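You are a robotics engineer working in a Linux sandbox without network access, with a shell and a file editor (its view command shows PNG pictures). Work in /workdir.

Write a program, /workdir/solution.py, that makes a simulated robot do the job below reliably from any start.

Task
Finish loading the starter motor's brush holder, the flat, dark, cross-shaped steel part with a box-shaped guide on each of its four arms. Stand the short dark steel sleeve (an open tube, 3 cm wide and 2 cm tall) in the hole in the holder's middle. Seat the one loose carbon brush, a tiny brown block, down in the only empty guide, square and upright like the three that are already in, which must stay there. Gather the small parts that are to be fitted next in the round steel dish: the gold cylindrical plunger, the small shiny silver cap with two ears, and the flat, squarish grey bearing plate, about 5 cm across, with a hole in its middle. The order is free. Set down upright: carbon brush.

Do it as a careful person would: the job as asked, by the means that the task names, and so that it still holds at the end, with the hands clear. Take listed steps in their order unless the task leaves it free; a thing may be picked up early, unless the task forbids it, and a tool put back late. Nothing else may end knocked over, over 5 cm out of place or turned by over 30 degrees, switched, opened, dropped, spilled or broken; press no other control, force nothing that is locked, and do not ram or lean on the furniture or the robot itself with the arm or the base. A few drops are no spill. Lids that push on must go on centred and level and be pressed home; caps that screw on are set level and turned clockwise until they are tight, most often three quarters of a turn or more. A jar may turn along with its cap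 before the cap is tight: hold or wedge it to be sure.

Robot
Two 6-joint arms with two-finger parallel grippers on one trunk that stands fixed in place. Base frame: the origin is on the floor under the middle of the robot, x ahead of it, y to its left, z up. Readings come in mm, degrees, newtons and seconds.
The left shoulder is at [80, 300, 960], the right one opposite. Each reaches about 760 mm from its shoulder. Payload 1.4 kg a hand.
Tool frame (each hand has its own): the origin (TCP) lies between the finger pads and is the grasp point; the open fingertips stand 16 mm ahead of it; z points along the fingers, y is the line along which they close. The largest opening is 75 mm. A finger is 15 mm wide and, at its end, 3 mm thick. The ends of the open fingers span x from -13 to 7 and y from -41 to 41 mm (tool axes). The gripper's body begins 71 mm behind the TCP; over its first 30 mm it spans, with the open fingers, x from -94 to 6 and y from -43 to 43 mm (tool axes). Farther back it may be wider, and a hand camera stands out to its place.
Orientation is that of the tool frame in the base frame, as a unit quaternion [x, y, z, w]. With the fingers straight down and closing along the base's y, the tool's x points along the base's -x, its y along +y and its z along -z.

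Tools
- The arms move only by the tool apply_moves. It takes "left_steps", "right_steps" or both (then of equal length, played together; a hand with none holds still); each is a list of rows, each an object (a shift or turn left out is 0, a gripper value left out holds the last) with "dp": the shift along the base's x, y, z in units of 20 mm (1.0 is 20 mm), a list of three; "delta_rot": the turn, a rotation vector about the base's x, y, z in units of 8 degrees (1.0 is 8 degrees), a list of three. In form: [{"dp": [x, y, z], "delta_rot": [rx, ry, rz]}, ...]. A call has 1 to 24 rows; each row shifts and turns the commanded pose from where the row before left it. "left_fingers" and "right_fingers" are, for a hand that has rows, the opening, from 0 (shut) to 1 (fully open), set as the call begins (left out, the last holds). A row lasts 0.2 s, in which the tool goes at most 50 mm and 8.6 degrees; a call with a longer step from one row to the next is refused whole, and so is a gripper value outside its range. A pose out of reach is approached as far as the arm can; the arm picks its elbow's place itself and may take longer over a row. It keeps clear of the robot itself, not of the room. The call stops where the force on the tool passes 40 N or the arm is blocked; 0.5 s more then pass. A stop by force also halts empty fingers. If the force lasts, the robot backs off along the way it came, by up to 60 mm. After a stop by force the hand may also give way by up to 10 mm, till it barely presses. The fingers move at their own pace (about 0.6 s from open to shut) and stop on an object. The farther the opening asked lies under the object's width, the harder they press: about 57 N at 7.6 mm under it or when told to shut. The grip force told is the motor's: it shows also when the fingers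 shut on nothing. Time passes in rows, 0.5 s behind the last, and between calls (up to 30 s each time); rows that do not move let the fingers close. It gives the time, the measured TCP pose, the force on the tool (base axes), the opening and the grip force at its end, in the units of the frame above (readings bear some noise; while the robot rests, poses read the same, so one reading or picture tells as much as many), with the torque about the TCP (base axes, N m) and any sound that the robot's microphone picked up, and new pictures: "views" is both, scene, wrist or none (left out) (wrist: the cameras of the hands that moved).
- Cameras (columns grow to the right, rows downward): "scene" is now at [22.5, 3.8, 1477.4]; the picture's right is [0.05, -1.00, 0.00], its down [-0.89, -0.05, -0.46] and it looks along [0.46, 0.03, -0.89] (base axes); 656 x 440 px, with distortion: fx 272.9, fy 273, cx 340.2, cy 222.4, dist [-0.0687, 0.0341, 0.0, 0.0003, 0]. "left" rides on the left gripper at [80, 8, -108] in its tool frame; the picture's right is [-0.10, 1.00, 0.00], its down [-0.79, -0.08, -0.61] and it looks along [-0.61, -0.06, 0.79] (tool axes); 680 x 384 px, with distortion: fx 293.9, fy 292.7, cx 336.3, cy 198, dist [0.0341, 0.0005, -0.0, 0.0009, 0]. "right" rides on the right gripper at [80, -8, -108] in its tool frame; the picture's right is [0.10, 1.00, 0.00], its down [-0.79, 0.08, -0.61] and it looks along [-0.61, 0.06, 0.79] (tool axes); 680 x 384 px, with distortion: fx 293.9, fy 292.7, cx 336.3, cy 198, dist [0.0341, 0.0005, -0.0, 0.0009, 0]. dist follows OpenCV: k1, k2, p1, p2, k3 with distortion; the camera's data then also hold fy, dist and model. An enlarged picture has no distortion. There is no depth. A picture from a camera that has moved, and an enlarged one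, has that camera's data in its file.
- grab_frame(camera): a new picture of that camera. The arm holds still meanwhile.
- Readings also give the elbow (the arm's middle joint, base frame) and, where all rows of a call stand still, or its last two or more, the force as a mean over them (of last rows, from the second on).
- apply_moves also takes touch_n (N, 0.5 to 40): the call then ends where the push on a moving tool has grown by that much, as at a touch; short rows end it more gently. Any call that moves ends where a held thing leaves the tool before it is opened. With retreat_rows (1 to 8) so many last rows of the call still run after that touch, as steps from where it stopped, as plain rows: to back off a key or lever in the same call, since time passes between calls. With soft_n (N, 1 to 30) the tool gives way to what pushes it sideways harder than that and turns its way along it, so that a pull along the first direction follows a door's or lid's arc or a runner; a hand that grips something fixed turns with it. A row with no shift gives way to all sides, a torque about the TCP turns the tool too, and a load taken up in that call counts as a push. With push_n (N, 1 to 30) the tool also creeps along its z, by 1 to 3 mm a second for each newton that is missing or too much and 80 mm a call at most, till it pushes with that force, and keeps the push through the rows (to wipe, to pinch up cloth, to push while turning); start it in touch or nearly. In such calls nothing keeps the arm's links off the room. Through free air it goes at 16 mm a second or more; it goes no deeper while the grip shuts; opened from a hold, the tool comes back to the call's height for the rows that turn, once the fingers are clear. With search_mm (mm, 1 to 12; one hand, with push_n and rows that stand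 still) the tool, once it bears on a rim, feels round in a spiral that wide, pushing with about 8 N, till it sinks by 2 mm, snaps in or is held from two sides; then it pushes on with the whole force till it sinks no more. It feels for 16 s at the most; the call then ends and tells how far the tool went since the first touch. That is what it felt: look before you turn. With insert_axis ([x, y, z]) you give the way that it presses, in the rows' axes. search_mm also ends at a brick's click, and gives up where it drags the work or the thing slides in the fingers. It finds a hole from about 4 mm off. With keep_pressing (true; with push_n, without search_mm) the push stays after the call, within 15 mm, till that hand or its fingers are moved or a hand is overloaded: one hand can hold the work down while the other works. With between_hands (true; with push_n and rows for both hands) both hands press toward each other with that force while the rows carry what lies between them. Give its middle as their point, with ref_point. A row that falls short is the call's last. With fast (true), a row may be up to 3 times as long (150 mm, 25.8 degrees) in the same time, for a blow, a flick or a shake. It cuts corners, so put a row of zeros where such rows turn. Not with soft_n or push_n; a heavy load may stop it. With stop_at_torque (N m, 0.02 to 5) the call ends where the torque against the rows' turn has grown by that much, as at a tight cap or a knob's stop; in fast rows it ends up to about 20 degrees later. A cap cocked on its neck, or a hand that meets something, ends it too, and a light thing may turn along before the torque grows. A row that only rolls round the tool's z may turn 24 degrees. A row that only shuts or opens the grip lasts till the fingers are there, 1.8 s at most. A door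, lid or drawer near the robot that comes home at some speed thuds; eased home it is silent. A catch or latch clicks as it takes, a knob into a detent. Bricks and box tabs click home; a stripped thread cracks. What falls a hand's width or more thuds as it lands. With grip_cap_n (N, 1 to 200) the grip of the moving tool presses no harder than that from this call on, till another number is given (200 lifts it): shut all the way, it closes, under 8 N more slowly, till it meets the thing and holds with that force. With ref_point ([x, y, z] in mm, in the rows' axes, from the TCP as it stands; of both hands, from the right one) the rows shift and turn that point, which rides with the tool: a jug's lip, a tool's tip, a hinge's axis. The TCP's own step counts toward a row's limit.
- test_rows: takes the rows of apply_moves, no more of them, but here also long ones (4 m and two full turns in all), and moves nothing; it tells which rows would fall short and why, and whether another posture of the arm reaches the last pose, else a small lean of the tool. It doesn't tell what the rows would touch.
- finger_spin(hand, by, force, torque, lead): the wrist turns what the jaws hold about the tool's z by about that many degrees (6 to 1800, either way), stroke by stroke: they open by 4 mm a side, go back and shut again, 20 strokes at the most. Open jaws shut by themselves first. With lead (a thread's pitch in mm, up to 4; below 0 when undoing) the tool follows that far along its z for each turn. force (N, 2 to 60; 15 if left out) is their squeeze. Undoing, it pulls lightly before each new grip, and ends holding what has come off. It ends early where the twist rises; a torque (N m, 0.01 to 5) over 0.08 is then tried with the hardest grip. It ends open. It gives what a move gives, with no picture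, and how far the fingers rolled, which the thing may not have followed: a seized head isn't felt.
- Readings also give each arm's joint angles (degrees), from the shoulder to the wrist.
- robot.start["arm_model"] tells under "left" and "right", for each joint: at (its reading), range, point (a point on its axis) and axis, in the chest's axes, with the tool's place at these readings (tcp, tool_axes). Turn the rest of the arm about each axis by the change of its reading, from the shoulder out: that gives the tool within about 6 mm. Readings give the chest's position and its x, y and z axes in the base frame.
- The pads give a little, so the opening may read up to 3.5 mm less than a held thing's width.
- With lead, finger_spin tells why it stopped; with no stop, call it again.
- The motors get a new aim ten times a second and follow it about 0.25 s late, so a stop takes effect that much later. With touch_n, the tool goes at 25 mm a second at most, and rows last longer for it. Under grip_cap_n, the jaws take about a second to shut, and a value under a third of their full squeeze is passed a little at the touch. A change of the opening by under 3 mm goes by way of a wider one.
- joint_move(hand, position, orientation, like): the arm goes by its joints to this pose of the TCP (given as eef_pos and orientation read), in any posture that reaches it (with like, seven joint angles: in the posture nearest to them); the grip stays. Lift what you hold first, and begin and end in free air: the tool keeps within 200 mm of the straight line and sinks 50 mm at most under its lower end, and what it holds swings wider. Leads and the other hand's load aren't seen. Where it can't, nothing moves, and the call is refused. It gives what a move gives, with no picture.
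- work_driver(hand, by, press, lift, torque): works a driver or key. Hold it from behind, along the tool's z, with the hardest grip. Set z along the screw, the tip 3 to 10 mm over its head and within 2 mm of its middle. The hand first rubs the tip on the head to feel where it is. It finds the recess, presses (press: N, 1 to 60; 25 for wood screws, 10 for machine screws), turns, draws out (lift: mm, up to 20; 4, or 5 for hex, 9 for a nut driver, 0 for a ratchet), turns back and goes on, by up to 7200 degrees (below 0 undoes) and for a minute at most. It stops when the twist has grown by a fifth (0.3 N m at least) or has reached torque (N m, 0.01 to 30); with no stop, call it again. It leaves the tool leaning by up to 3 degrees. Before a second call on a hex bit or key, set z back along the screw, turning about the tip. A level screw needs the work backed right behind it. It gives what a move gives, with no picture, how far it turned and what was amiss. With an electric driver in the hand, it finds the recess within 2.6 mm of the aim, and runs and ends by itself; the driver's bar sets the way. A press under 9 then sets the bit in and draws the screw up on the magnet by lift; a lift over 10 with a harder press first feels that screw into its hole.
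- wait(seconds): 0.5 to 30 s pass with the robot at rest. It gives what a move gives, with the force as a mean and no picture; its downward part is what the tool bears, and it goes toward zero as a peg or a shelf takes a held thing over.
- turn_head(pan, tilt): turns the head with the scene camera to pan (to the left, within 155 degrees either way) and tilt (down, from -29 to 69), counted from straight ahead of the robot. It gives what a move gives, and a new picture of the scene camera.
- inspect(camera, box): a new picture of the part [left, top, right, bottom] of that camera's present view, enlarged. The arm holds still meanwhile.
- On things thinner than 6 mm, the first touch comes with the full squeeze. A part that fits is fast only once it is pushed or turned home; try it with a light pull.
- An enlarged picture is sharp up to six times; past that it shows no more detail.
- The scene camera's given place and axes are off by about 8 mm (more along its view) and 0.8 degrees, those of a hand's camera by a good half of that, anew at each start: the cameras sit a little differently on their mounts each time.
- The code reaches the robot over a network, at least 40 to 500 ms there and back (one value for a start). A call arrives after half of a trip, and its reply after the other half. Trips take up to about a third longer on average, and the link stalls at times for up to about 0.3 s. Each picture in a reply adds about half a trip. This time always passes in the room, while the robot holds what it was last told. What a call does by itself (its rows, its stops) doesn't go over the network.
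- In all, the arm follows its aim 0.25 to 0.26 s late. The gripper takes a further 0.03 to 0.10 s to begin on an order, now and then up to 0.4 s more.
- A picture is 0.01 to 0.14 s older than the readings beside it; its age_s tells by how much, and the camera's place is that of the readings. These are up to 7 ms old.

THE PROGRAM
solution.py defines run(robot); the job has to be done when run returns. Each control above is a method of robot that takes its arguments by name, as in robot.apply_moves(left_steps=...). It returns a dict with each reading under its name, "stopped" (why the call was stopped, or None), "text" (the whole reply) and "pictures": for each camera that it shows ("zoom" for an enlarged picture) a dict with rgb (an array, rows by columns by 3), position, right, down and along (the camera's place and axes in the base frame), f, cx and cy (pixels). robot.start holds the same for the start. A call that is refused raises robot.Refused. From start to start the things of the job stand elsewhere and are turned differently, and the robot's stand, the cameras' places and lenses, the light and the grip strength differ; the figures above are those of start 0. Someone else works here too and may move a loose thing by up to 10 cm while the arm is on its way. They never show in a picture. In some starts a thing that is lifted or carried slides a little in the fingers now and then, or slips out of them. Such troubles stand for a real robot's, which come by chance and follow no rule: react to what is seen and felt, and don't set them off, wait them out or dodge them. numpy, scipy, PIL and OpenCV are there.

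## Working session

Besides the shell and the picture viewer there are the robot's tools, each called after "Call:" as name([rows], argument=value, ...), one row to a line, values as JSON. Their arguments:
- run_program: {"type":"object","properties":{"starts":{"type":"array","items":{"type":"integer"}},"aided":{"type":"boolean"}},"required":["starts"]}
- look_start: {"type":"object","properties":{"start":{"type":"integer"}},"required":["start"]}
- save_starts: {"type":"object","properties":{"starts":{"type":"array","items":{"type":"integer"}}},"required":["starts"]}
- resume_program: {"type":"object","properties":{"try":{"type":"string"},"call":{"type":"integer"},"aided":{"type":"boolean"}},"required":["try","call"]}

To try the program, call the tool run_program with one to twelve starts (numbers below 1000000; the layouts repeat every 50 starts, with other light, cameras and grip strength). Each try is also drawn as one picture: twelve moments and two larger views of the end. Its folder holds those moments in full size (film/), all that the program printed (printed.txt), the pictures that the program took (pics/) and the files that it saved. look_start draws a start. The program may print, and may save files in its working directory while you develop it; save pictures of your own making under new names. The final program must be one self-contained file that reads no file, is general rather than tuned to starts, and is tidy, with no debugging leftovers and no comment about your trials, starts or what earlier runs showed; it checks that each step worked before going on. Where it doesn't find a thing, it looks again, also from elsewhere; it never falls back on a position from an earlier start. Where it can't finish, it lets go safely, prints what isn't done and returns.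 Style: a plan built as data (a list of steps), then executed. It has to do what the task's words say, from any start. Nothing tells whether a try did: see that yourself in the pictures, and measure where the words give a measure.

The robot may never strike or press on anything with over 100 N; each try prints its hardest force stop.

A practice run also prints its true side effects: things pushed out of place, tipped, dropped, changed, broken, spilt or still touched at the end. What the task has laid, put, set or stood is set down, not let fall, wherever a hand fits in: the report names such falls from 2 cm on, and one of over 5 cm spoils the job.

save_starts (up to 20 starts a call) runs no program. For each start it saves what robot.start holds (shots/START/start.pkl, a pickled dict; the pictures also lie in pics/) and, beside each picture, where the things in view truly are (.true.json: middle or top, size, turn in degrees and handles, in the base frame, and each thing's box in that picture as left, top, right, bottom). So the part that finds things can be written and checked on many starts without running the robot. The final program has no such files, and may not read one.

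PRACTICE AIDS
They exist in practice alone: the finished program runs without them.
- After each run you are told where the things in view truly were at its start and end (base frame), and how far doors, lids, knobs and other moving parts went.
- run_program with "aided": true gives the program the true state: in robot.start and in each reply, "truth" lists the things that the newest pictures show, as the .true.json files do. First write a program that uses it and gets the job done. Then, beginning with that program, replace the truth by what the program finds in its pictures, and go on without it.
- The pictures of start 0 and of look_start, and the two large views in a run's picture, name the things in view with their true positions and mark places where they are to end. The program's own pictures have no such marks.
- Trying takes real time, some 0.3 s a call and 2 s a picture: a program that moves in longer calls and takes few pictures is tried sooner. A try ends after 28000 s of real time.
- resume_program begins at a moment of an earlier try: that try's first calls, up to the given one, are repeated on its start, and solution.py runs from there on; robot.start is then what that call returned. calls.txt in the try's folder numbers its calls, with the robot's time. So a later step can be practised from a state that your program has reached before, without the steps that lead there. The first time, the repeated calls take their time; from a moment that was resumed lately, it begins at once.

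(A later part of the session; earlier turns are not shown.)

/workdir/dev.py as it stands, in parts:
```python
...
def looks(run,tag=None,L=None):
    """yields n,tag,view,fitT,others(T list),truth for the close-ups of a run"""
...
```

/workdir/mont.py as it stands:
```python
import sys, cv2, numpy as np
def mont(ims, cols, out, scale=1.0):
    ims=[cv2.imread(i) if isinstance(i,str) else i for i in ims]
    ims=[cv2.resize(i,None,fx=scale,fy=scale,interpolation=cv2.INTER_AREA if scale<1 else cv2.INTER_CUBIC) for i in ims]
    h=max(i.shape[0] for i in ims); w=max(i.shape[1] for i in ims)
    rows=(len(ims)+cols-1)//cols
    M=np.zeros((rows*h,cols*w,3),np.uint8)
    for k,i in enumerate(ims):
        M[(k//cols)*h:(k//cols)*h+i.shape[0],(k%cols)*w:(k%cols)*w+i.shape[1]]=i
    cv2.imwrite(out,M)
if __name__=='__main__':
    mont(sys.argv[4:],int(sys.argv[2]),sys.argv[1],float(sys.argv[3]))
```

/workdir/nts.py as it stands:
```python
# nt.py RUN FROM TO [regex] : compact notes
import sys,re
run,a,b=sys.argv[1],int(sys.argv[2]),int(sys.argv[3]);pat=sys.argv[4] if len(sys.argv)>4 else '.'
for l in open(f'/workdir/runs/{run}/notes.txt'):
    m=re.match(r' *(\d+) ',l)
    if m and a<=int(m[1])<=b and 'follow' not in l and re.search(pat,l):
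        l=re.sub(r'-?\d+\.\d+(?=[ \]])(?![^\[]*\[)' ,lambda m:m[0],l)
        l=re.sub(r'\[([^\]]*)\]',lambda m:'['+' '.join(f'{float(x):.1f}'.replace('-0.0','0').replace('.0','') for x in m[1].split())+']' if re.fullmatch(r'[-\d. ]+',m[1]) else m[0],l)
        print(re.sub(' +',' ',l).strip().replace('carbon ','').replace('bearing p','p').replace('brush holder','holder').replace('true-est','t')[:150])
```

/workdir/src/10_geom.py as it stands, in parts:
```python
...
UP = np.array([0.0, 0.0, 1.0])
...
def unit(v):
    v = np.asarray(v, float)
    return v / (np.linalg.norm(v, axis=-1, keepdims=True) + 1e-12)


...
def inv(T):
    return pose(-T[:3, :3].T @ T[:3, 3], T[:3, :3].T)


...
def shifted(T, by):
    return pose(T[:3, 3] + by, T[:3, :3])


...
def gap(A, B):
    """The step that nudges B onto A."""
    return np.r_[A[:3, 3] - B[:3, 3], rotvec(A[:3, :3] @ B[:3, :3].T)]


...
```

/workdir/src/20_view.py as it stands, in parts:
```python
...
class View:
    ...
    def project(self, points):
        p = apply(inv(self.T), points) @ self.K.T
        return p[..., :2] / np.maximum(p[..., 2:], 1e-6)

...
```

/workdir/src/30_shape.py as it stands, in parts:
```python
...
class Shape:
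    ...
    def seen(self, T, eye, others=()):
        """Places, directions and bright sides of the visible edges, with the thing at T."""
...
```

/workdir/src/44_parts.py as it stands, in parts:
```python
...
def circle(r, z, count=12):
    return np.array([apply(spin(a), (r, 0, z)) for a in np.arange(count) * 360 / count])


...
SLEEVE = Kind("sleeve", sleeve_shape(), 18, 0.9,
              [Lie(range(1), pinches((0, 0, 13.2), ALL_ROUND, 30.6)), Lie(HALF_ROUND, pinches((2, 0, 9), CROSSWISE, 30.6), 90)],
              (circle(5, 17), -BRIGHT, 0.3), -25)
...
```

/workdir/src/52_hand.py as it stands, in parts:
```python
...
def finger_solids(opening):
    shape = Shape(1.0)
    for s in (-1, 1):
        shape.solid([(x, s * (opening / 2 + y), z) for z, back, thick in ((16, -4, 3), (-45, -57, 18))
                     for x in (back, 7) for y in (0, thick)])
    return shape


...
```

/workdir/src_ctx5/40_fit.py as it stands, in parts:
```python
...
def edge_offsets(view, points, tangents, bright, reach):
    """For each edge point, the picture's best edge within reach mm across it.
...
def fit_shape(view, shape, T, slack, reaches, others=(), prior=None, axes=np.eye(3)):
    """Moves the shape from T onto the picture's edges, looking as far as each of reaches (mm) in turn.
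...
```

Call:
run_program(starts=[63,64,66,77,61,50], aided=true)

```text
start 63: the program ran to its end; ended at 436 s after 200 calls; force stops 0; side effects: none; picture: runs/020_start63/film.png
truly, at the start (base frame, mm): keeper sleeve middle [406.0, 139.0, 809.0], turned 169.0 degrees; bore of the brush holder top [520.0, -50.0, 800.0], turned -90.0 degrees; worn carbon brush middle [583.0, -150.0, 807.0], turned 79.0 degrees; right brush guide top [520.0, -76.0, 803.0], turned -90.0 degrees; solenoid plunger middle [402.0, 225.0, 809.0], turned -122.0 degrees; dish top [570.0, 150.0, 814.0], turned -90.0 degrees; shaft cap middle [572.0, 25.0, 807.0], turned 110.0 degrees; bearing plate middle [408.0, 361.0, 804.0], turned 173.0 degrees; steel parts dish middle [570.0, 150.0, 821.0], turned -90.0 degrees; carbon brush middle [495.0, -50.0, 810.0], turned -90.0 degrees; brush holder middle [520.0, -50.0, 806.0], turned -90.0 degrees; carbon brush middle [546.0, -50.0, 810.0], turned -90.0 degrees; carbon brush middle [520.0, -24.0, 810.0], turned -90.0 degrees; scrap of emery cloth middle [712.0, -115.0, 806.0], its own corners [[696.0, -72.0, 805.0], [692.0, -157.0, 807.0], [729.0, -158.0, 806.0], [732.0, -74.0, 807.0]], 94% lying open
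truly, at the end (base frame, mm): keeper sleeve middle [517.0, -49.0, 809.0], turned 137.0 degrees; bore of the brush holder top [517.0, -49.0, 800.0], turned -92.0 degrees; worn carbon brush middle [516.0, -75.0, 810.0], turned 89.0 degrees; right brush guide top [516.0, -75.0, 803.0], turned -92.0 degrees; solenoid plunger middle [579.0, 183.0, 823.0], turned 165.0 degrees; dish top [570.0, 150.0, 814.0], turned -90.0 degrees; shaft cap middle [595.0, 129.0, 821.0], turned 116.0 degrees; bearing plate middle [542.0, 141.0, 818.0], turned -155.0 degrees; steel parts dish middle [570.0, 150.0, 821.0], turned -90.0 degrees
truly, parts that move: tester switch turns from -18 (shut) to 18 (open) degrees: -17.9 at the start, -17.9 to -17.9 on the way, -17.9 at the end; centre plate turns from 0 (shut) to 360 (open) degrees: 0 at the start, 0 to 0 on the way, 0 at the end; spring coil slides from 0 (shut) to 5 (open) mm: 0 at the start, 0 to 0 on the way, 0 at the end
All steps are done.
200 calls 200 pics 103 wall 322 cpu 71

start 64: the program ran to its end; ended at 940 s after 453 calls; force stops 0; side effects: none; picture: runs/020_start64/film.png
truly, at the start (base frame, mm): keeper sleeve middle [380.0, -38.0, 809.0], turned 7.0 degrees; bore of the brush holder top [470.0, -150.0, 800.0], turned -90.0 degrees; right brush guide top [470.0, -176.0, 803.0], turned -90.0 degrees; solenoid plunger middle [391.0, 44.0, 809.0], turned 51.0 degrees; dish top [520.0, 50.0, 814.0], turned -90.0 degrees; shaft cap middle [553.0, -239.0, 807.0], turned -128.0 degrees; bearing plate middle [434.0, 275.0, 804.0], turned -88.0 degrees; steel parts dish middle [520.0, 50.0, 821.0], turned -90.0 degrees; carbon brush middle [445.0, -150.0, 810.0], turned -90.0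 degrees; carbon brush middle [470.0, -124.0, 810.0], turned -90.0 degrees; brush holder middle [470.0, -150.0, 806.0], turned -90.0 degrees; carbon brush middle [496.0, -150.0, 810.0], turned -90.0 degrees
truly, at the end (base frame, mm): keeper sleeve middle [470.0, -150.0, 809.0], turned -40.0 degrees; bore of the brush holder top [471.0, -150.0, 800.0], turned -90.0 degrees; worn carbon brush middle [470.0, -176.0, 810.0], turned 90.0 degrees; right brush guide top [471.0, -176.0, 803.0], turned -90.0 degrees; solenoid plunger middle [537.0, 79.0, 823.0], turned -8.0 degrees; dish top [520.0, 50.0, 814.0], turned -90.0 degrees; shaft cap middle [541.0, 24.0, 821.0], turned -117.0 degrees; bearing plate middle [492.0, 47.0, 818.0], turned -88.0 degrees; steel parts dish middle [520.0, 50.0, 821.0], turned -90.0 degrees; carbon brush middle [445.0, -150.0, 810.0], turned -90.0 degrees; brush holder middle [471.0, -150.0, 806.0], turned -90.0 degrees
truly, parts that move: tester switch turns from -18 (shut) to 18 (open) degrees: -17.9 at the start, -17.9 to -17.9 on the way, -17.9 at the end; spring coil slides from 0 (shut) to 5 (open) mm: 0 at the start, 0 to 0 on the way, 0 at the end; centre plate turns from 0 (shut) to 360 (open) degrees: 0 at the start, 0 to 0 on the way, 0 at the end
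lay the bearing plate in the dish: stopped in row 16 (left hand): the held thing left the tool; the commanded pose is now the measured one
seat the carbon brush in the empty guide: the carbon brush sits askew in the fingers
stand the sleeve in the holder's middle: the sleeve sits askew in the fingers
stand the sleeve in the holder's middle: the sleeve sits askew in the fingers
stand the sleeve in the holder's middle: the sleeve sits askew in the fingers
stand the sleeve in the holder's middle: the sleeve sits askew in the fingers
All steps are done.
453 calls 453 pics 229 wall 658 cpu 147

start 66: the program ran to its end; ended at 903 s after 442 calls; force stops 0; side effects: none; picture: runs/020_start66/film.png
truly, at the start (base frame, mm): keeper sleeve middle [411.0, 5.0, 809.0], turned -106.0 degrees; bore of the brush holder top [470.0, -150.0, 800.0], turned -90.0 degrees; worn carbon brush middle [542.0, -195.0, 807.0], turned -121.0 degrees; right brush guide top [470.0, -176.0, 803.0], turned -90.0 degrees; solenoid plunger middle [342.0, 217.0, 809.0], turned 141.0 degrees; dish top [520.0, 50.0, 814.0], turned -90.0 degrees; shaft cap middle [590.0, -94.0, 807.0], turned 75.0 degrees; bearing plate middle [439.0, 192.0, 804.0], turned -79.0 degrees; steel parts dish middle [520.0, 50.0, 821.0], turned -90.0 degrees; carbon brush middle [445.0, -150.0, 810.0], turned -90.0 degrees; carbon brush middle [470.0, -124.0, 810.0], turned -90.0 degrees; brush holder middle [470.0, -150.0, 806.0], turned -90.0 degrees; carbon brush middle [496.0, -150.0, 810.0], turned -90.0 degrees; tester switch middle [668.0, 482.0, 824.0], turned to -17.9 degrees (shut -18.0, open 18.0)
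truly, at the end (base frame, mm): keeper sleeve middle [469.0, -148.0, 810.0], turned 112.0 degrees; bore of the brush holder top [470.0, -148.0, 800.0], turned -90.0 degrees; worn carbon brush middle [469.0, -174.0, 810.0], turned -90.0 degrees; right brush guide top [470.0, -174.0, 803.0], turned -90.0 degrees; solenoid plunger middle [544.0, 75.0, 823.0], turned 130.0 degrees; dish top [520.0, 50.0, 814.0], turned -90.0 degrees; shaft cap middle [540.0, 24.0, 821.0], turned 83.0 degrees; bearing plate middle [493.0, 47.0, 818.0], turned -89.0 degrees; steel parts dish middle [520.0, 50.0, 821.0], turned -90.0 degrees; carbon brush middle [445.0, -149.0, 810.0], turned -90.0 degrees; brush holder middle [470.0, -148.0, 806.0], turned -90.0 degrees
truly, parts that move: tester switch turns from -18 (shut) to 18 (open) degrees: -17.9 at the start, -17.9 to -17.9 on the way, -17.9 at the end; spring coil slides from 0 (shut) to 5 (open) mm: 0 at the start, 0 to 0 on the way, 0 at the end; centre plate turns from 0 (shut) to 360 (open) degrees: 0 at the start, 0 to 0 on the way, 0 at the end; shift fork turns from 0 (shut) to 22 (open) degrees: -0 at the start, -0 to -0 on the way, -0 at the end; drive pinion slides from 0 (shut) to 15 (open) mm: -0 at the start, -0 to -0 on the way, -0 at the end
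stand the sleeve in the holder's middle: the sleeve sits askew in the fingers
All steps are done.
442 calls 442 pics 257 wall 753 cpu 207

start 77: the program ran to its end; ended at 2188 s after 964 calls; force stops 0; side effects: none; picture: runs/020_start77/film.png
truly, at the start (base frame, mm): keeper sleeve middle [572.0, -24.0, 809.0], turned 128.0 degrees; bore of the brush holder top [570.0, -100.0, 800.0], turned -90.0 degrees; worn carbon brush middle [581.0, -201.0, 807.0], turned -152.0 degrees; right brush guide top [570.0, -126.0, 803.0], turned -90.0 degrees; solenoid plunger middle [478.0, 62.0, 809.0], turned 74.0 degrees; dish top [611.0, 106.0, 814.0], turned -176.0 degrees; shaft cap middle [669.0, -72.0, 807.0], turned 154.0 degrees; bearing plate middle [542.0, 303.0, 804.0], turned 17.0 degrees; steel parts dish middle [611.0, 106.0, 821.0], turned -176.0 degrees; carbon brush middle [545.0, -100.0, 810.0], turned -90.0 degrees; carbon brush middle [570.0, -74.0, 810.0], turned -90.0 degrees; brush holder middle [570.0, -100.0, 806.0], turned -90.0 degrees; carbon brush middle [596.0, -100.0, 810.0], turned -90.0 degrees
truly, at the end (base frame, mm): keeper sleeve middle [530.0, -164.0, 809.0], turned 144.0 degrees; bore of the brush holder top [570.0, -100.0, 800.0], turned -90.0 degrees; worn carbon brush middle [572.0, -128.0, 810.0], turned -90.0 degrees; right brush guide top [570.0, -126.0, 803.0], turned -90.0 degrees; solenoid plunger middle [619.0, 140.0, 824.0], turned 162.0 degrees; dish top [611.0, 106.0, 814.0], turned -176.0 degrees; shaft cap middle [634.0, 85.0, 821.0], turned 113.0 degrees; bearing plate middle [584.0, 99.0, 818.0], turned 22.0 degrees; steel parts dish middle [611.0, 106.0, 821.0], turned -176.0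 degrees
truly, parts that move: tester switch turns from -18 (shut) to 18 (open) degrees: -17.9 at the start, -17.9 to -17.9 on the way, -17.9 at the end; spring coil slides from 0 (shut) to 5 (open) mm: 0 at the start, 0 to 0 on the way, 0 at the end; centre plate turns from 0 (shut) to 360 (open) degrees: 0 at the start, 0 to 0 on the way, 0 at the end
stand the sleeve in the holder's middle: the sleeve sits askew in the fingers
stand the sleeve in the holder's middle: the sleeve sits askew in the fingers
stand the sleeve in the holder's middle: the sleeve sits askew in the fingers
stand the sleeve in the holder's middle: the sleeve sits askew in the fingers
stand the sleeve in the holder's middle: stopped in row 9 (right hand): the held thing left the tool; the commanded pose is now the measured one
stand the sleeve in the holder's middle: the sleeve sits askew in the fingers
stand the sleeve in the holder's middle: the sleeve sits askew in the fingers
stand the sleeve in the holder's middle: the sleeve sits askew in the fingers
stand the sleeve in the holder's middle: the sleeve is not properly between the fingers
stand the sleeve in the holder's middle: the sleeve sits askew in the fingers
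stand the sleeve in the holder's middle: the sleeve sits askew in the fingers
stand the sleeve in the holder's middle: the sleeve sits askew in the fingers
stand the sleeve in the holder's middle: the sleeve sits askew in the fingers
stand the sleeve in the holder's middle: the sleeve sits askew in the fingers
stand the sleeve in the holder's middle: the sleeve sits askew in the fingers
stand the sleeve in the holder's middle: the sleeve sits askew in the fingers
stand the sleeve in the holder's middle: the sleeve sits askew in the fingers
stand the sleeve in the holder's middle: the sleeve sits askew in the fingers
stand the sleeve in the holder's middle: the sleeve sits askew in the fingers
stand the sleeve in the holder's middle: the sleeve sits askew in the fingers
stand the sleeve in the holder's middle: the sleeve sits askew in the fingers
Not done: stand the sleeve in the holder's middle
964 calls 964 pics 429 wall 1341 cpu 318

start 61: the program ran to its end; ended at 846 s after 412 calls; force stops 0; side effects: none; picture: runs/020_start61/film.png
truly, at the start (base frame, mm): keeper sleeve middle [370.0, -100.0, 809.0], turned -53.0 degrees; bore of the brush holder top [470.0, -150.0, 800.0], turned -90.0 degrees; worn carbon brush middle [480.0, -231.0, 807.0], turned -100.0 degrees; right brush guide top [470.0, -176.0, 803.0], turned -90.0 degrees; solenoid plunger middle [347.0, 115.0, 809.0], turned 3.0 degrees; dish top [539.0, 151.0, 814.0], turned 78.0 degrees; shaft cap middle [501.0, -60.0, 807.0], turned -43.0 degrees; bearing plate middle [379.0, 245.0, 804.0], turned -45.0 degrees; steel parts dish middle [539.0, 151.0, 821.0], turned 78.0 degrees; carbon brush middle [445.0, -150.0, 810.0], turned -90.0 degrees; brush holder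 middle [470.0, -150.0, 806.0], turned -90.0 degrees; carbon brush middle [496.0, -150.0, 810.0], turned -90.0 degrees; carbon brush middle [470.0, -124.0, 810.0], turned -90.0 degrees; scrap of emery cloth middle [662.0, -215.0, 806.0], its own corners [[646.0, -172.0, 805.0], [642.0, -257.0, 807.0], [679.0, -258.0, 806.0], [682.0, -174.0, 807.0]], 94% lying open; starter armature middle [741.0, -110.0, 834.0], turned -131.0 degrees; green screwdriver middle [755.0, -356.0, 814.0], turned -156.0 degrees
truly, at the end (base frame, mm): keeper sleeve middle [487.0, -139.0, 809.0], turned -3.0 degrees; bore of the brush holder top [487.0, -139.0, 800.0], turned -92.0 degrees; worn carbon brush middle [486.0, -164.0, 810.0], turned -93.0 degrees; right brush guide top [486.0, -164.0, 803.0], turned -92.0 degrees; solenoid plunger middle [549.0, 185.0, 823.0], turned -17.0 degrees; dish top [539.0, 151.0, 814.0], turned 78.0 degrees; shaft cap middle [562.0, 130.0, 821.0], turned -47.0 degrees; bearing plate middle [512.0, 141.0, 818.0], turned -37.0 degrees; steel parts dish middle [539.0, 151.0, 821.0], turned 78.0 degrees; carbon brush middle [461.0, -138.0, 810.0], turned -92.0 degrees
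truly, parts that move: tester switch turns from -18 (shut) to 18 (open) degrees: -17.9 at the start, -17.9 to -17.9 on the way, -17.9 at the end; centre plate turns from 0 (shut) to 360 (open) degrees: 0 at the start, 0 to 0 on the way, 0 at the end; drive pinion slides from 0 (shut) to 15 (open) mm: -0 at the start, -0 to -0 on the way, -0 at the end; shift fork turns from 0 (shut) to 22 (open) degrees: -0 at the start, -0 to -0 on the way, -0 at the end; spring coil slides from 0 (shut) to 5 (open) mm: 0 at the start, 0 to 0 on the way, 0 at the end; growler switch turns from -18 (shut) to 18 (open) degrees: -17.9 at the start, -17.9 to -17.9 on the way, -17.9 at the end
stand the sleeve in the holder's middle: the sleeve sits askew in the fingers
stand the sleeve in the holder's middle: the sleeve doesn't go in
All steps are done.
412 calls 412 pics 232 wall 639 cpu 162

start 50: the program ran to its end; ended at 566 s after 267 calls; force stops 0; side effects: none; picture: runs/020_start50/film.png
truly, at the start (base frame, mm): keeper sleeve middle [357.0, -18.0, 809.0], turned -175.0 degrees; bore of the brush holder top [470.0, -100.0, 800.0], turned -90.0 degrees; worn carbon brush middle [328.0, -305.0, 807.0], turned -34.0 degrees; right brush guide top [470.0, -126.0, 803.0], turned -90.0 degrees; solenoid plunger middle [488.0, 50.0, 809.0], turned 4.0 degrees; dish top [486.0, 165.0, 814.0], turned 175.0 degrees; shaft cap middle [565.0, -88.0, 807.0], turned 87.0 degrees; bearing plate middle [345.0, 327.0, 804.0], turned -167.0 degrees; steel parts dish middle [486.0, 165.0, 821.0], turned 175.0 degrees; carbon brush middle [445.0, -100.0, 810.0], turned -90.0 degrees; brush holder middle [470.0, -100.0, 806.0], turned -90.0 degrees; carbon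 brush middle [496.0, -100.0, 810.0], turned -90.0 degrees; carbon brush middle [470.0, -74.0, 810.0], turned -90.0 degrees; scrap of emery cloth middle [662.0, -165.0, 806.0], its own corners [[646.0, -122.0, 805.0], [642.0, -207.0, 807.0], [679.0, -208.0, 806.0], [682.0, -124.0, 807.0]], 94% lying open; starter armature middle [741.0, -60.0, 834.0], turned -131.0 degrees; green screwdriver middle [755.0, -306.0, 814.0], turned -156.0 degrees
truly, at the end (base frame, mm): keeper sleeve middle [470.0, -99.0, 809.0], turned 170.0 degrees; bore of the brush holder top [471.0, -99.0, 800.0], turned -89.0 degrees; worn carbon brush middle [470.0, -123.0, 810.0], turned -89.0 degrees; right brush guide top [471.0, -124.0, 803.0], turned -89.0 degrees; solenoid plunger middle [496.0, 198.0, 823.0], turned -17.0 degrees; dish top [486.0, 165.0, 814.0], turned 175.0 degrees; shaft cap middle [516.0, 147.0, 821.0], turned 114.0 degrees; bearing plate middle [456.0, 157.0, 818.0], turned -157.0 degrees; steel parts dish middle [486.0, 165.0, 821.0], turned 175.0 degrees
truly, parts that move: tester switch turns from -18 (shut) to 18 (open) degrees: -17.9 at the start, -17.9 to -17.9 on the way, -17.9 at the end; centre plate turns from 0 (shut) to 360 (open) degrees: 0 at the start, 0 to 0 on the way, 0 at the end; spring coil slides from 0 (shut) to 5 (open) mm: 0 at the start, 0 to 0 on the way, 0 at the end
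All steps are done.
267 calls 267 pics 148 wall 422 cpu 95
```

```bash
cd /workdir
python nts.py 020_start77 0 420 'sleeve|SETB|width' | tail -60
```

```text
136 width 10.4 11.5
157 width 10.2 11.5
177 route sleeve 1.97 right lean -35 closing -120 holder [0 0 0] 75
182 sight sleeve 0.76 269 [-0.1 0 0.5 0.1 0 0] | t [0.3 -8.2 -0.5 128]
185 sight sleeve 0.73 254 [0.6 0.4 0.5 0.1 0 0] | t [-0.3 -8.6 -1 128]
191 width 29.3 30.6
193 load sleeve 0.18 229 [-2.5 -1.7 -1.7 0 0 0.1] 29.3 | t [0.9 -11.1 -1.6 128.2]
193 SETBACK stand the sleeve in the holder's middle the sleeve sits askew in the fingers
210 spot sleeve 0.67 [460.8 18.4 800] 0 | t [0.2 -8.4 0 127.9]
210 route sleeve 1.19 right lean -35 closing 15 holder [0 0 0] -60
215 sight sleeve 0.52 268 [0.6 -0.1 0.1 0 0 0] | t [-0.4 -8.3 -0.1 127.9]
218 sight sleeve 0.47 262 [-0.1 -0.2 0.1 -0.1 0 0] | t [-0.3 -8.1 -0.2 127.9]
223 width 29.4 30.6
225 load sleeve 0.5 230 [0.7 -0.2 0.2 0.1 0.1 -0.1] 29.4 | t [-0.8 -8.7 -0.6 127.7]
228 load sleeve 0.23 232 [2.1 -1.7 1.2 0.1 -0.3 0] 29.4 | t [-2.7 -5.1 -2.1 127.8]
228 SETBACK stand the sleeve in the holder's middle the sleeve sits askew in the fingers
244 spot sleeve 0.68 [494.4 -118.5 800] -150 | t [0.6 -8.5 0 126.9]
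244 route sleeve 1.11 right lean -35 closing 0 holder [0 0 0] 165
248 sight sleeve 0.65 256 [0.3 -0.1 0.2 0 0 0] | t [0.3 -8.4 -0.2 126.9]
251 sight sleeve 0.64 270 [-0.3 0 0.1 0 0 0] | t [0.5 -8.5 -0.4 126.9]
257 width 29.6 30.6
259 load sleeve 0.39 230 [0.5 -0.5 0.5 0 -0.6 -0.1] 29.6 | t [0.5 -8.1 -0.3 126.8]
262 load sleeve 0.25 232 [1.9 -1.8 1.2 0.1 -0.1 0] 29.6 | t [-2.5 -5.4 -2.2 126.8]
267 load sleeve 0.27 230 [0.9 -1.7 0.2 0.2 -0.3 0] 29.6 | t [-1.3 -7.7 -0.4 126.9]
271 load sleeve 0.36 230 [0.7 -1.2 0.3 0.2 -0.1 0] 29.6 | t [-0.7 -9.6 0 126.9]
275 load sleeve 0.27 230 [0.5 -1.5 0.3 0.1 -0.1 0.1] 29.6 | t [-0.6 -8.1 0.2 127]
280 load sleeve 0.45 230 [0.8 -0.8 0.1 0.2 -0.3 0] 29.6 | t [0.3 -9 -1 126.8]
284 load sleeve 0.22 230 [0.4 -1.7 0.3 0.1 -0.1 0] 29.6 | t [-0.7 -9.2 0 126.8]
284 SETBACK stand the sleeve in the holder's middle the sleeve sits askew in the fingers
301 spot sleeve 0.67 [531.2 -154.7 800] 60 | t [0.8 -8.3 0 127]
301 route sleeve 1.15 right lean -35 closing 0 holder [0 0 0] 15
305 sight sleeve 0.66 262 [0 0 0.1 0 0 0] | t [0.8 -8.3 -0.1 127]
308 sight sleeve 0.64 264 [0 0.1 0 0 0 0] | t [0.8 -8.4 -0.1 126.9]
312 width 29.5 30.6
314 load sleeve 0.4 232 [2 -0.6 1.1 0.1 0.2 -0.1] 29.5 | t [1.3 -9.2 -0.5 122.7]
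317 load sleeve 0.28 232 [2 -1.5 1.1 0.2 -0.1 0] 29.5 | t [-0.9 -8.9 -1.8 122.5]
322 load sleeve 0.27 232 [1.4 -1.5 0.8 0.1 -0.2 0] 29.5 | t [-0.7 -8.2 0.1 121.9]
327 load sleeve 0.23 230 [0.2 -2 -0.1 0.2 -0.2 0] 29.5 | t [-0.2 -9.4 -0.1 121.9]
327 SETBACK stand the sleeve in the holder's middle the sleeve sits askew in the fingers
344 spot sleeve 0.67 [530 -155.3 800] -90 | t [0 -8.7 0 121.8]
344 route sleeve 1.15 right lean -35 closing 0 holder [0 0 0] -135
348 sight sleeve 0.64 260 [0.1 -0.1 0.1 0 0 0] | t [-0.1 -8.5 -0.1 121.8]
351 sight sleeve 0.64 252 [0 0 0.1 0 0 0] | t [-0.1 -8.5 -0.1 121.8]
355 width 29.1 30.6
357 load sleeve 0.38 229 [-1.1 -0.6 -1 0.1 0.2 -0.1] 29.1 | t [0.8 -7.9 -0.7 113.6]
358 SETBACK stand the sleeve in the holder's middle stopped in row 9 (right hand): the held thing left the tool; the commanded pose is now the measure
371 spot sleeve 0.66 [530.6 -156.9 800] -87 | t [0.4 -8.1 0 108.8]
371 route sleeve 1.19 right lean -35 closing -147 holder [0 0 0] 15
376 sight sleeve 0.69 252 [0 0.2 0.4 0 0 0] | t [0.4 -8.4 -0.4 108.8]
379 sight sleeve 0.69 258 [-0.2 -0.2 0.2 0 0 0] | t [0.6 -8.2 -0.6 108.8]
383 width 30.1 30.6
385 load sleeve 0.22 234 [-0.4 -1.4 -0.3 0.1 0 0] 30.1 | t [-0.8 -8.8 -0.4 108.7]
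385 SETBACK stand the sleeve in the holder's middle the sleeve sits askew in the fingers
402 spot sleeve 0.63 [529.8 -156 800] -90 | t [0.2 -8 0 109.2]
402 route sleeve 1.54 right lean -35 closing 0 holder [0 0 0] -135
406 sight sleeve 0.54 263 [0.2 -0.5 0 0 0 0] | t [0 -7.5 0 109.2]
409 sight sleeve 0.53 262 [0.2 0 -0.1 0 0 0] | t [-0.2 -7.4 0 109.2]
413 width 29.3 30.6
415 load sleeve 0.38 232 [2.1 -0.7 1.2 0.1 -0.1 -0.1] 29.3 | t [0.9 -8.9 -0.7 110.9]
418 load sleeve 0.25 229 [1.8 -1.4 0.8 0.2 -0.1 0.1] 29.3 | t [-0.8 -8 -2.4 110.7]
```

```bash
cd /workdir && python nts.py 020_start64 0 460 'load|slid|route sl|SETB' | tail -42; ls runs/020_start77 | grep held_sl | head -20
```

```text
259 slid? 0.18 0.29 [-6.8 1.4 -1.4 -0.1 -9.4 0.1]
259 load sleeve 0.29 242 [0 0 0 0 0 0] 29.6 | t [2.3 -8.2 0.3 2.7]
261 slid? 0.21 0.25 [2.4 1.4 1.5 -0.3 -11.6 -0.1]
261 load sleeve 0.21 247 [0.6 1.4 0.6 -0.3 -0.4 -0.1] 29.6 | t [-1.1 -3.1 -0.2 3.7]
261 SETBACK stand the sleeve in the holder's middle the sleeve sits askew in the fingers
277 route sleeve 0.64 right lean -30 closing -150 holder [0 0 0] 105
291 slid? 0.3 0.31 [-0.6 1.6 -0.8 -0.2 -0.3 -0.1]
291 load sleeve 0.3 242 [-0.8 1.6 -0.5 -0.2 -0.1 -0.1] 29.5 | t [-1.1 -5.9 -0.2 5.8]
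293 slid? 0.27 0.29 [1.7 0 4.3 0.1 9.4 0]
293 load sleeve 0.27 241 [-1.1 1.6 -0.2 -0.1 -0.2 -0.1] 29.5 | t [-3 -4.6 -0.5 6.7]
298 slid? 0.29 0.31 [1.5 0 -1.8 0 -0.1 0]
298 load sleeve 0.29 241 [-0.9 1.6 -0.4 -0.1 0.2 -0.1] 29.5 | t [0.5 -6.1 0.1 6.1]
302 slid? 0.31 0.38 [-1.2 -0.4 1.7 -0.1 -11 0]
302 load sleeve 0.31 247 [1.4 1.1 1 -0.2 0 -0.1] 29.5 | t [-3.1 -3.1 0.2 5.9]
306 slid? 0.28 0.33 [0.9 0.2 3 0.1 13.2 -0.1]
306 load sleeve 0.28 250 [2 1.3 1.5 -0.1 0.3 0] 29.5 | t [-2.9 -4.4 -0.1 5.9]
310 slid? 0.28 0.35 [1 0 3.3 0 15.9 -0.1]
310 load sleeve 0.28 250 [2.1 1.4 1.3 -0.1 0.3 -0.1] 29.5 | t [-3.1 -3.1 -0.5 5.9]
315 slid? 0.24 0.33 [-0.6 0.4 3.6 -0.1 13.2 -0.1]
315 load sleeve 0.24 240 [-0.8 1.9 -0.3 -0.2 0 -0.1] 29.5 | t [-0.2 -5.7 -0.1 5.9]
315 SETBACK stand the sleeve in the holder's middle the sleeve sits askew in the fingers
332 route sleeve 0.64 right lean -20 closing -165 holder [0 0 0] 120
347 slid? 0.21 0.3 [-5.7 1.5 -0.8 -0.1 -10.3 0]
347 load sleeve 0.21 245 [-2.3 1.5 -0.7 -0.1 0.2 0] 29.9 | t [-0.3 -5.2 -0.2 6.3]
347 SETBACK stand the sleeve in the holder's middle the sleeve sits askew in the fingers
364 route sleeve 0.71 right lean 10 closing 90 holder [0 0 0] 45
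377 load sleeve 0.65 264 [0 0 0 0 0 0.1] 29.5 | t [-4.1 -3.4 0.1 5.9]
379 load sleeve 0.61 263 [-0.1 0 0 -0.1 -0.1 0.1] 29.5 | t [-3.2 -7 -0.2 5.2]
384 load sleeve 0.53 264 [0.1 0.4 -0.1 -0.3 0.1 0] 29.5 | t [-3.5 -4.8 -0.5 5.8]
388 load sleeve 0.67 264 [0 -0.1 -0.2 0.2 0 -0.1] 29.5 | t [-3.5 -4.5 -0.3 5.8]
392 slid? 0.34 0.41 [-1.2 0.7 1.9 -0.3 -0.4 -0.1]
392 load sleeve 0.34 254 [-0.1 0.7 0.1 -0.1 0 -0.3] 29.5 | t [-4.7 -3.8 -0.4 5.7]
396 load sleeve 0.66 264 [-0.1 0.2 0.1 -0.3 -0.1 0] 29.5 | t [-4 -4.9 0.1 5.3]
400 load sleeve 0.67 264 [0 0.1 -0.1 -0.2 -0.1 0] 29.5 | t [-4.4 -4.1 -0.6 5]
405 load sleeve 0.68 264 [0 0.1 -0.1 -0.1 0 0] 29.5 | t [-3.2 -6.1 0.2 5.7]
409 load sleeve 0.67 264 [-0.1 0.1 0 -0.2 0 0] 29.5 | t [-3.5 -5.2 0.4 4.8]
414 load sleeve 0.68 263 [-0.1 0.1 0.1 -0.2 0 0] 29.5 | t [-3.3 -4.1 0 4.8]
419 load sleeve 0.68 263 [0.1 0 -0.1 0 0.1 -0.1] 29.5 | t [-3.5 -4.7 -0.3 5]
424 load sleeve 0.62 264 [0 0.1 0 -0.1 0.2 0] 29.5 | t [-3.1 -5 0.3 4.9]
428 load sleeve 0.68 264 [0.1 0 -0.1 0.1 0.3 0] 29.5 | t [-3.9 -4.6 -0.4 4.8]
432 load sleeve 0.7 265 [0 0.1 0 -0.1 0.3 0] 29.8 | t [-3.6 -4 0.2 4.9]
437 load sleeve 0.62 265 [0.1 0.1 -0.1 -0.1 0.3 0] 29.8 | t [-4 -4.1 -0.7 4.9]
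o193_held_sleeve.jpg
o225_held_sleeve.jpg
o228_held_sleeve.jpg
o259_held_sleeve.jpg
o262_held_sleeve.jpg
o267_held_sleeve.jpg
o271_held_sleeve.jpg
o275_held_sleeve.jpg
o280_held_sleeve.jpg
o284_held_sleeve.jpg
o314_held_sleeve.jpg
o317_held_sleeve.jpg
o322_held_sleeve.jpg
o327_held_sleeve.jpg
o357_held_sleeve.jpg
o385_held_sleeve.jpg
o415_held_sleeve.jpg
o418_held_sleeve.jpg
o423_held_sleeve.jpg
o455_held_sleeve.jpg
```

```bash
cd /workdir && python mont.py v/a.jpg 2 0.75 runs/020_start77/o{193,225,228,284}_held_sleeve.jpg runs/020_start64/o{291,377}_held_sleeve.jpg; python nts.py 020_start77 0 200 'fingertips'; python nts.py 020_start64 0 200 'fingertips'
```

```text
17 fingertips left [-9.5 -1.2 3.3] [0.4 0.4]
50 fingertips right [-4.8 4 4.5] [0.6 0.7]
17 fingertips left [0.1 -0.4 -7.8] [0.6 0.6]
77 fingertips right [-2.9 1.5 0.3] [0.6 0.6]
```

View /workdir/v/a.jpg

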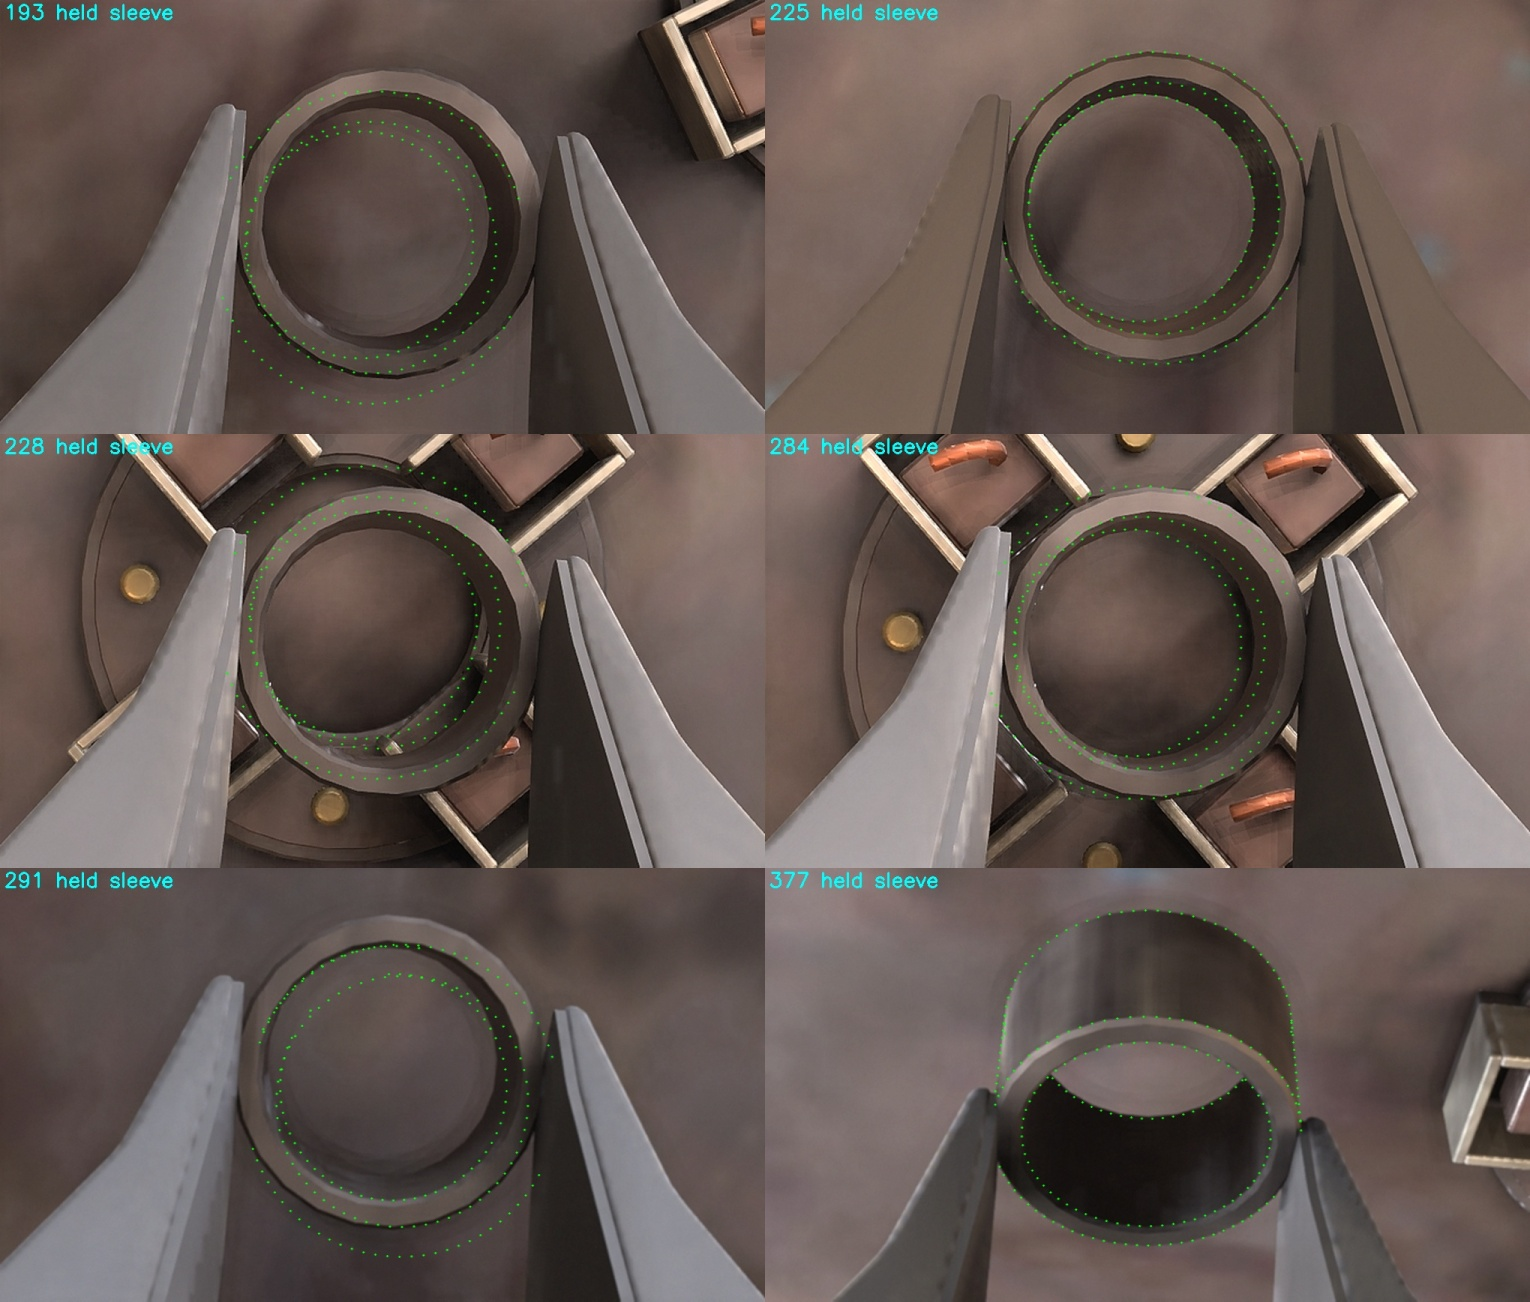

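```bash
cd /workdir && cat > t34.py <<'E'
exec(open('dev.py').read())
import sys
ims=[]
for d,ns in (('020_start77',(193,228,284)),('020_start64',(291,))):
  for n,tg,v,T,oth,tr in looks(d,'held sleeve'):
    if n not in ns: continue
    tool=oth[0];others=[(finger_solids(v.width),tool)];h=inv(tool)@T;h[1,3]=0;T=tool@h
    closing,along=tool[:3,1],unit(np.cross(tool[:3,1],UP));axes=np.array([along,np.cross(UP,along),UP]).T
    o=[]
    for s in np.arange(-4,4.1,1):
        S=shifted(T,s*along)
        f=fit_shape(v,SLEEVE.shape,S,(3,.2,.7,.3,1.5,.3),(.6,.5,.45),others,S,axes);g=gap(f.T,T)[:3]@axes
        o.append((f.score,f,g))
    print(d,n,' '.join(f'{s:.2f}({g[0]:.1f},{g[1]:.1f},{g[2]:.1f})' for s,f,g in o))
    f=max(o,key=lambda o:o[0])[1]
    P,Tn,B=SLEEVE.shape.seen(f.T,v.eye,others);keep,nrm,off,q=edge_offsets(v,P,Tn,B,.45)
    im=cv2.resize(cv2.convertScaleAbs(v.rgb[...,::-1],alpha=1.3),None,fx=2,fy=2,interpolation=cv2.INTER_CUBIC)
    for (a,b),qq in zip((v.project(P[keep])+.5)*2-.5,q): cv2.circle(im,(int(a),int(b)),2,(0,int(255*qq),int(255*(1-qq))),-1)
    ims.append(im[:,330:1030])
cv2.imwrite('v/a.jpg',np.vstack([np.hstack(ims[:2]),np.hstack(ims[2:])]))
E
python t34.py
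```

```text
020_start77 193 0.17(-4.0,-0.0,-0.0) 0.16(-3.1,0.0,0.0) 0.16(-2.0,0.0,0.0) 0.17(-0.8,-0.0,-0.1) 0.19(0.1,-0.0,0.1) 0.15(1.0,0.0,0.0) 0.14(1.8,0.0,0.0) 0.07(2.8,-0.0,-0.0) 0.07(3.7,0.0,-0.0)
020_start77 228 0.17(-3.9,0.0,0.0) 0.16(-2.9,0.0,0.1) 0.21(-2.2,0.0,-0.0) 0.23(-0.9,0.0,0.1) 0.23(-0.0,-0.0,-0.1) 0.21(0.8,-0.0,-0.0) 0.18(1.7,0.0,-0.0) 0.16(3.2,-0.0,-0.0) 0.17(3.9,0.0,0.1)
020_start77 284 0.18(-4.2,-0.0,0.0) 0.19(-3.2,0.0,0.0) 0.18(-1.8,-0.0,-0.0) 0.20(-1.0,0.0,-0.0) 0.22(-0.0,0.0,0.0) 0.22(0.8,0.0,-0.0) 0.21(1.9,-0.0,0.0) 0.18(2.8,0.0,0.0) 0.16(4.0,0.0,-0.0)
020_start64 291 0.18(-3.8,-0.0,-0.1) 0.21(-3.4,0.0,0.1) 0.15(-2.3,-0.0,-0.0) 0.22(-0.5,0.0,0.0) 0.30(-0.0,0.0,0.1) 0.17(0.6,-0.0,-0.0) 0.09(1.8,-0.0,-0.0) 0.09(3.3,0.0,0.0) 0.09(3.6,-0.0,-0.0)
```

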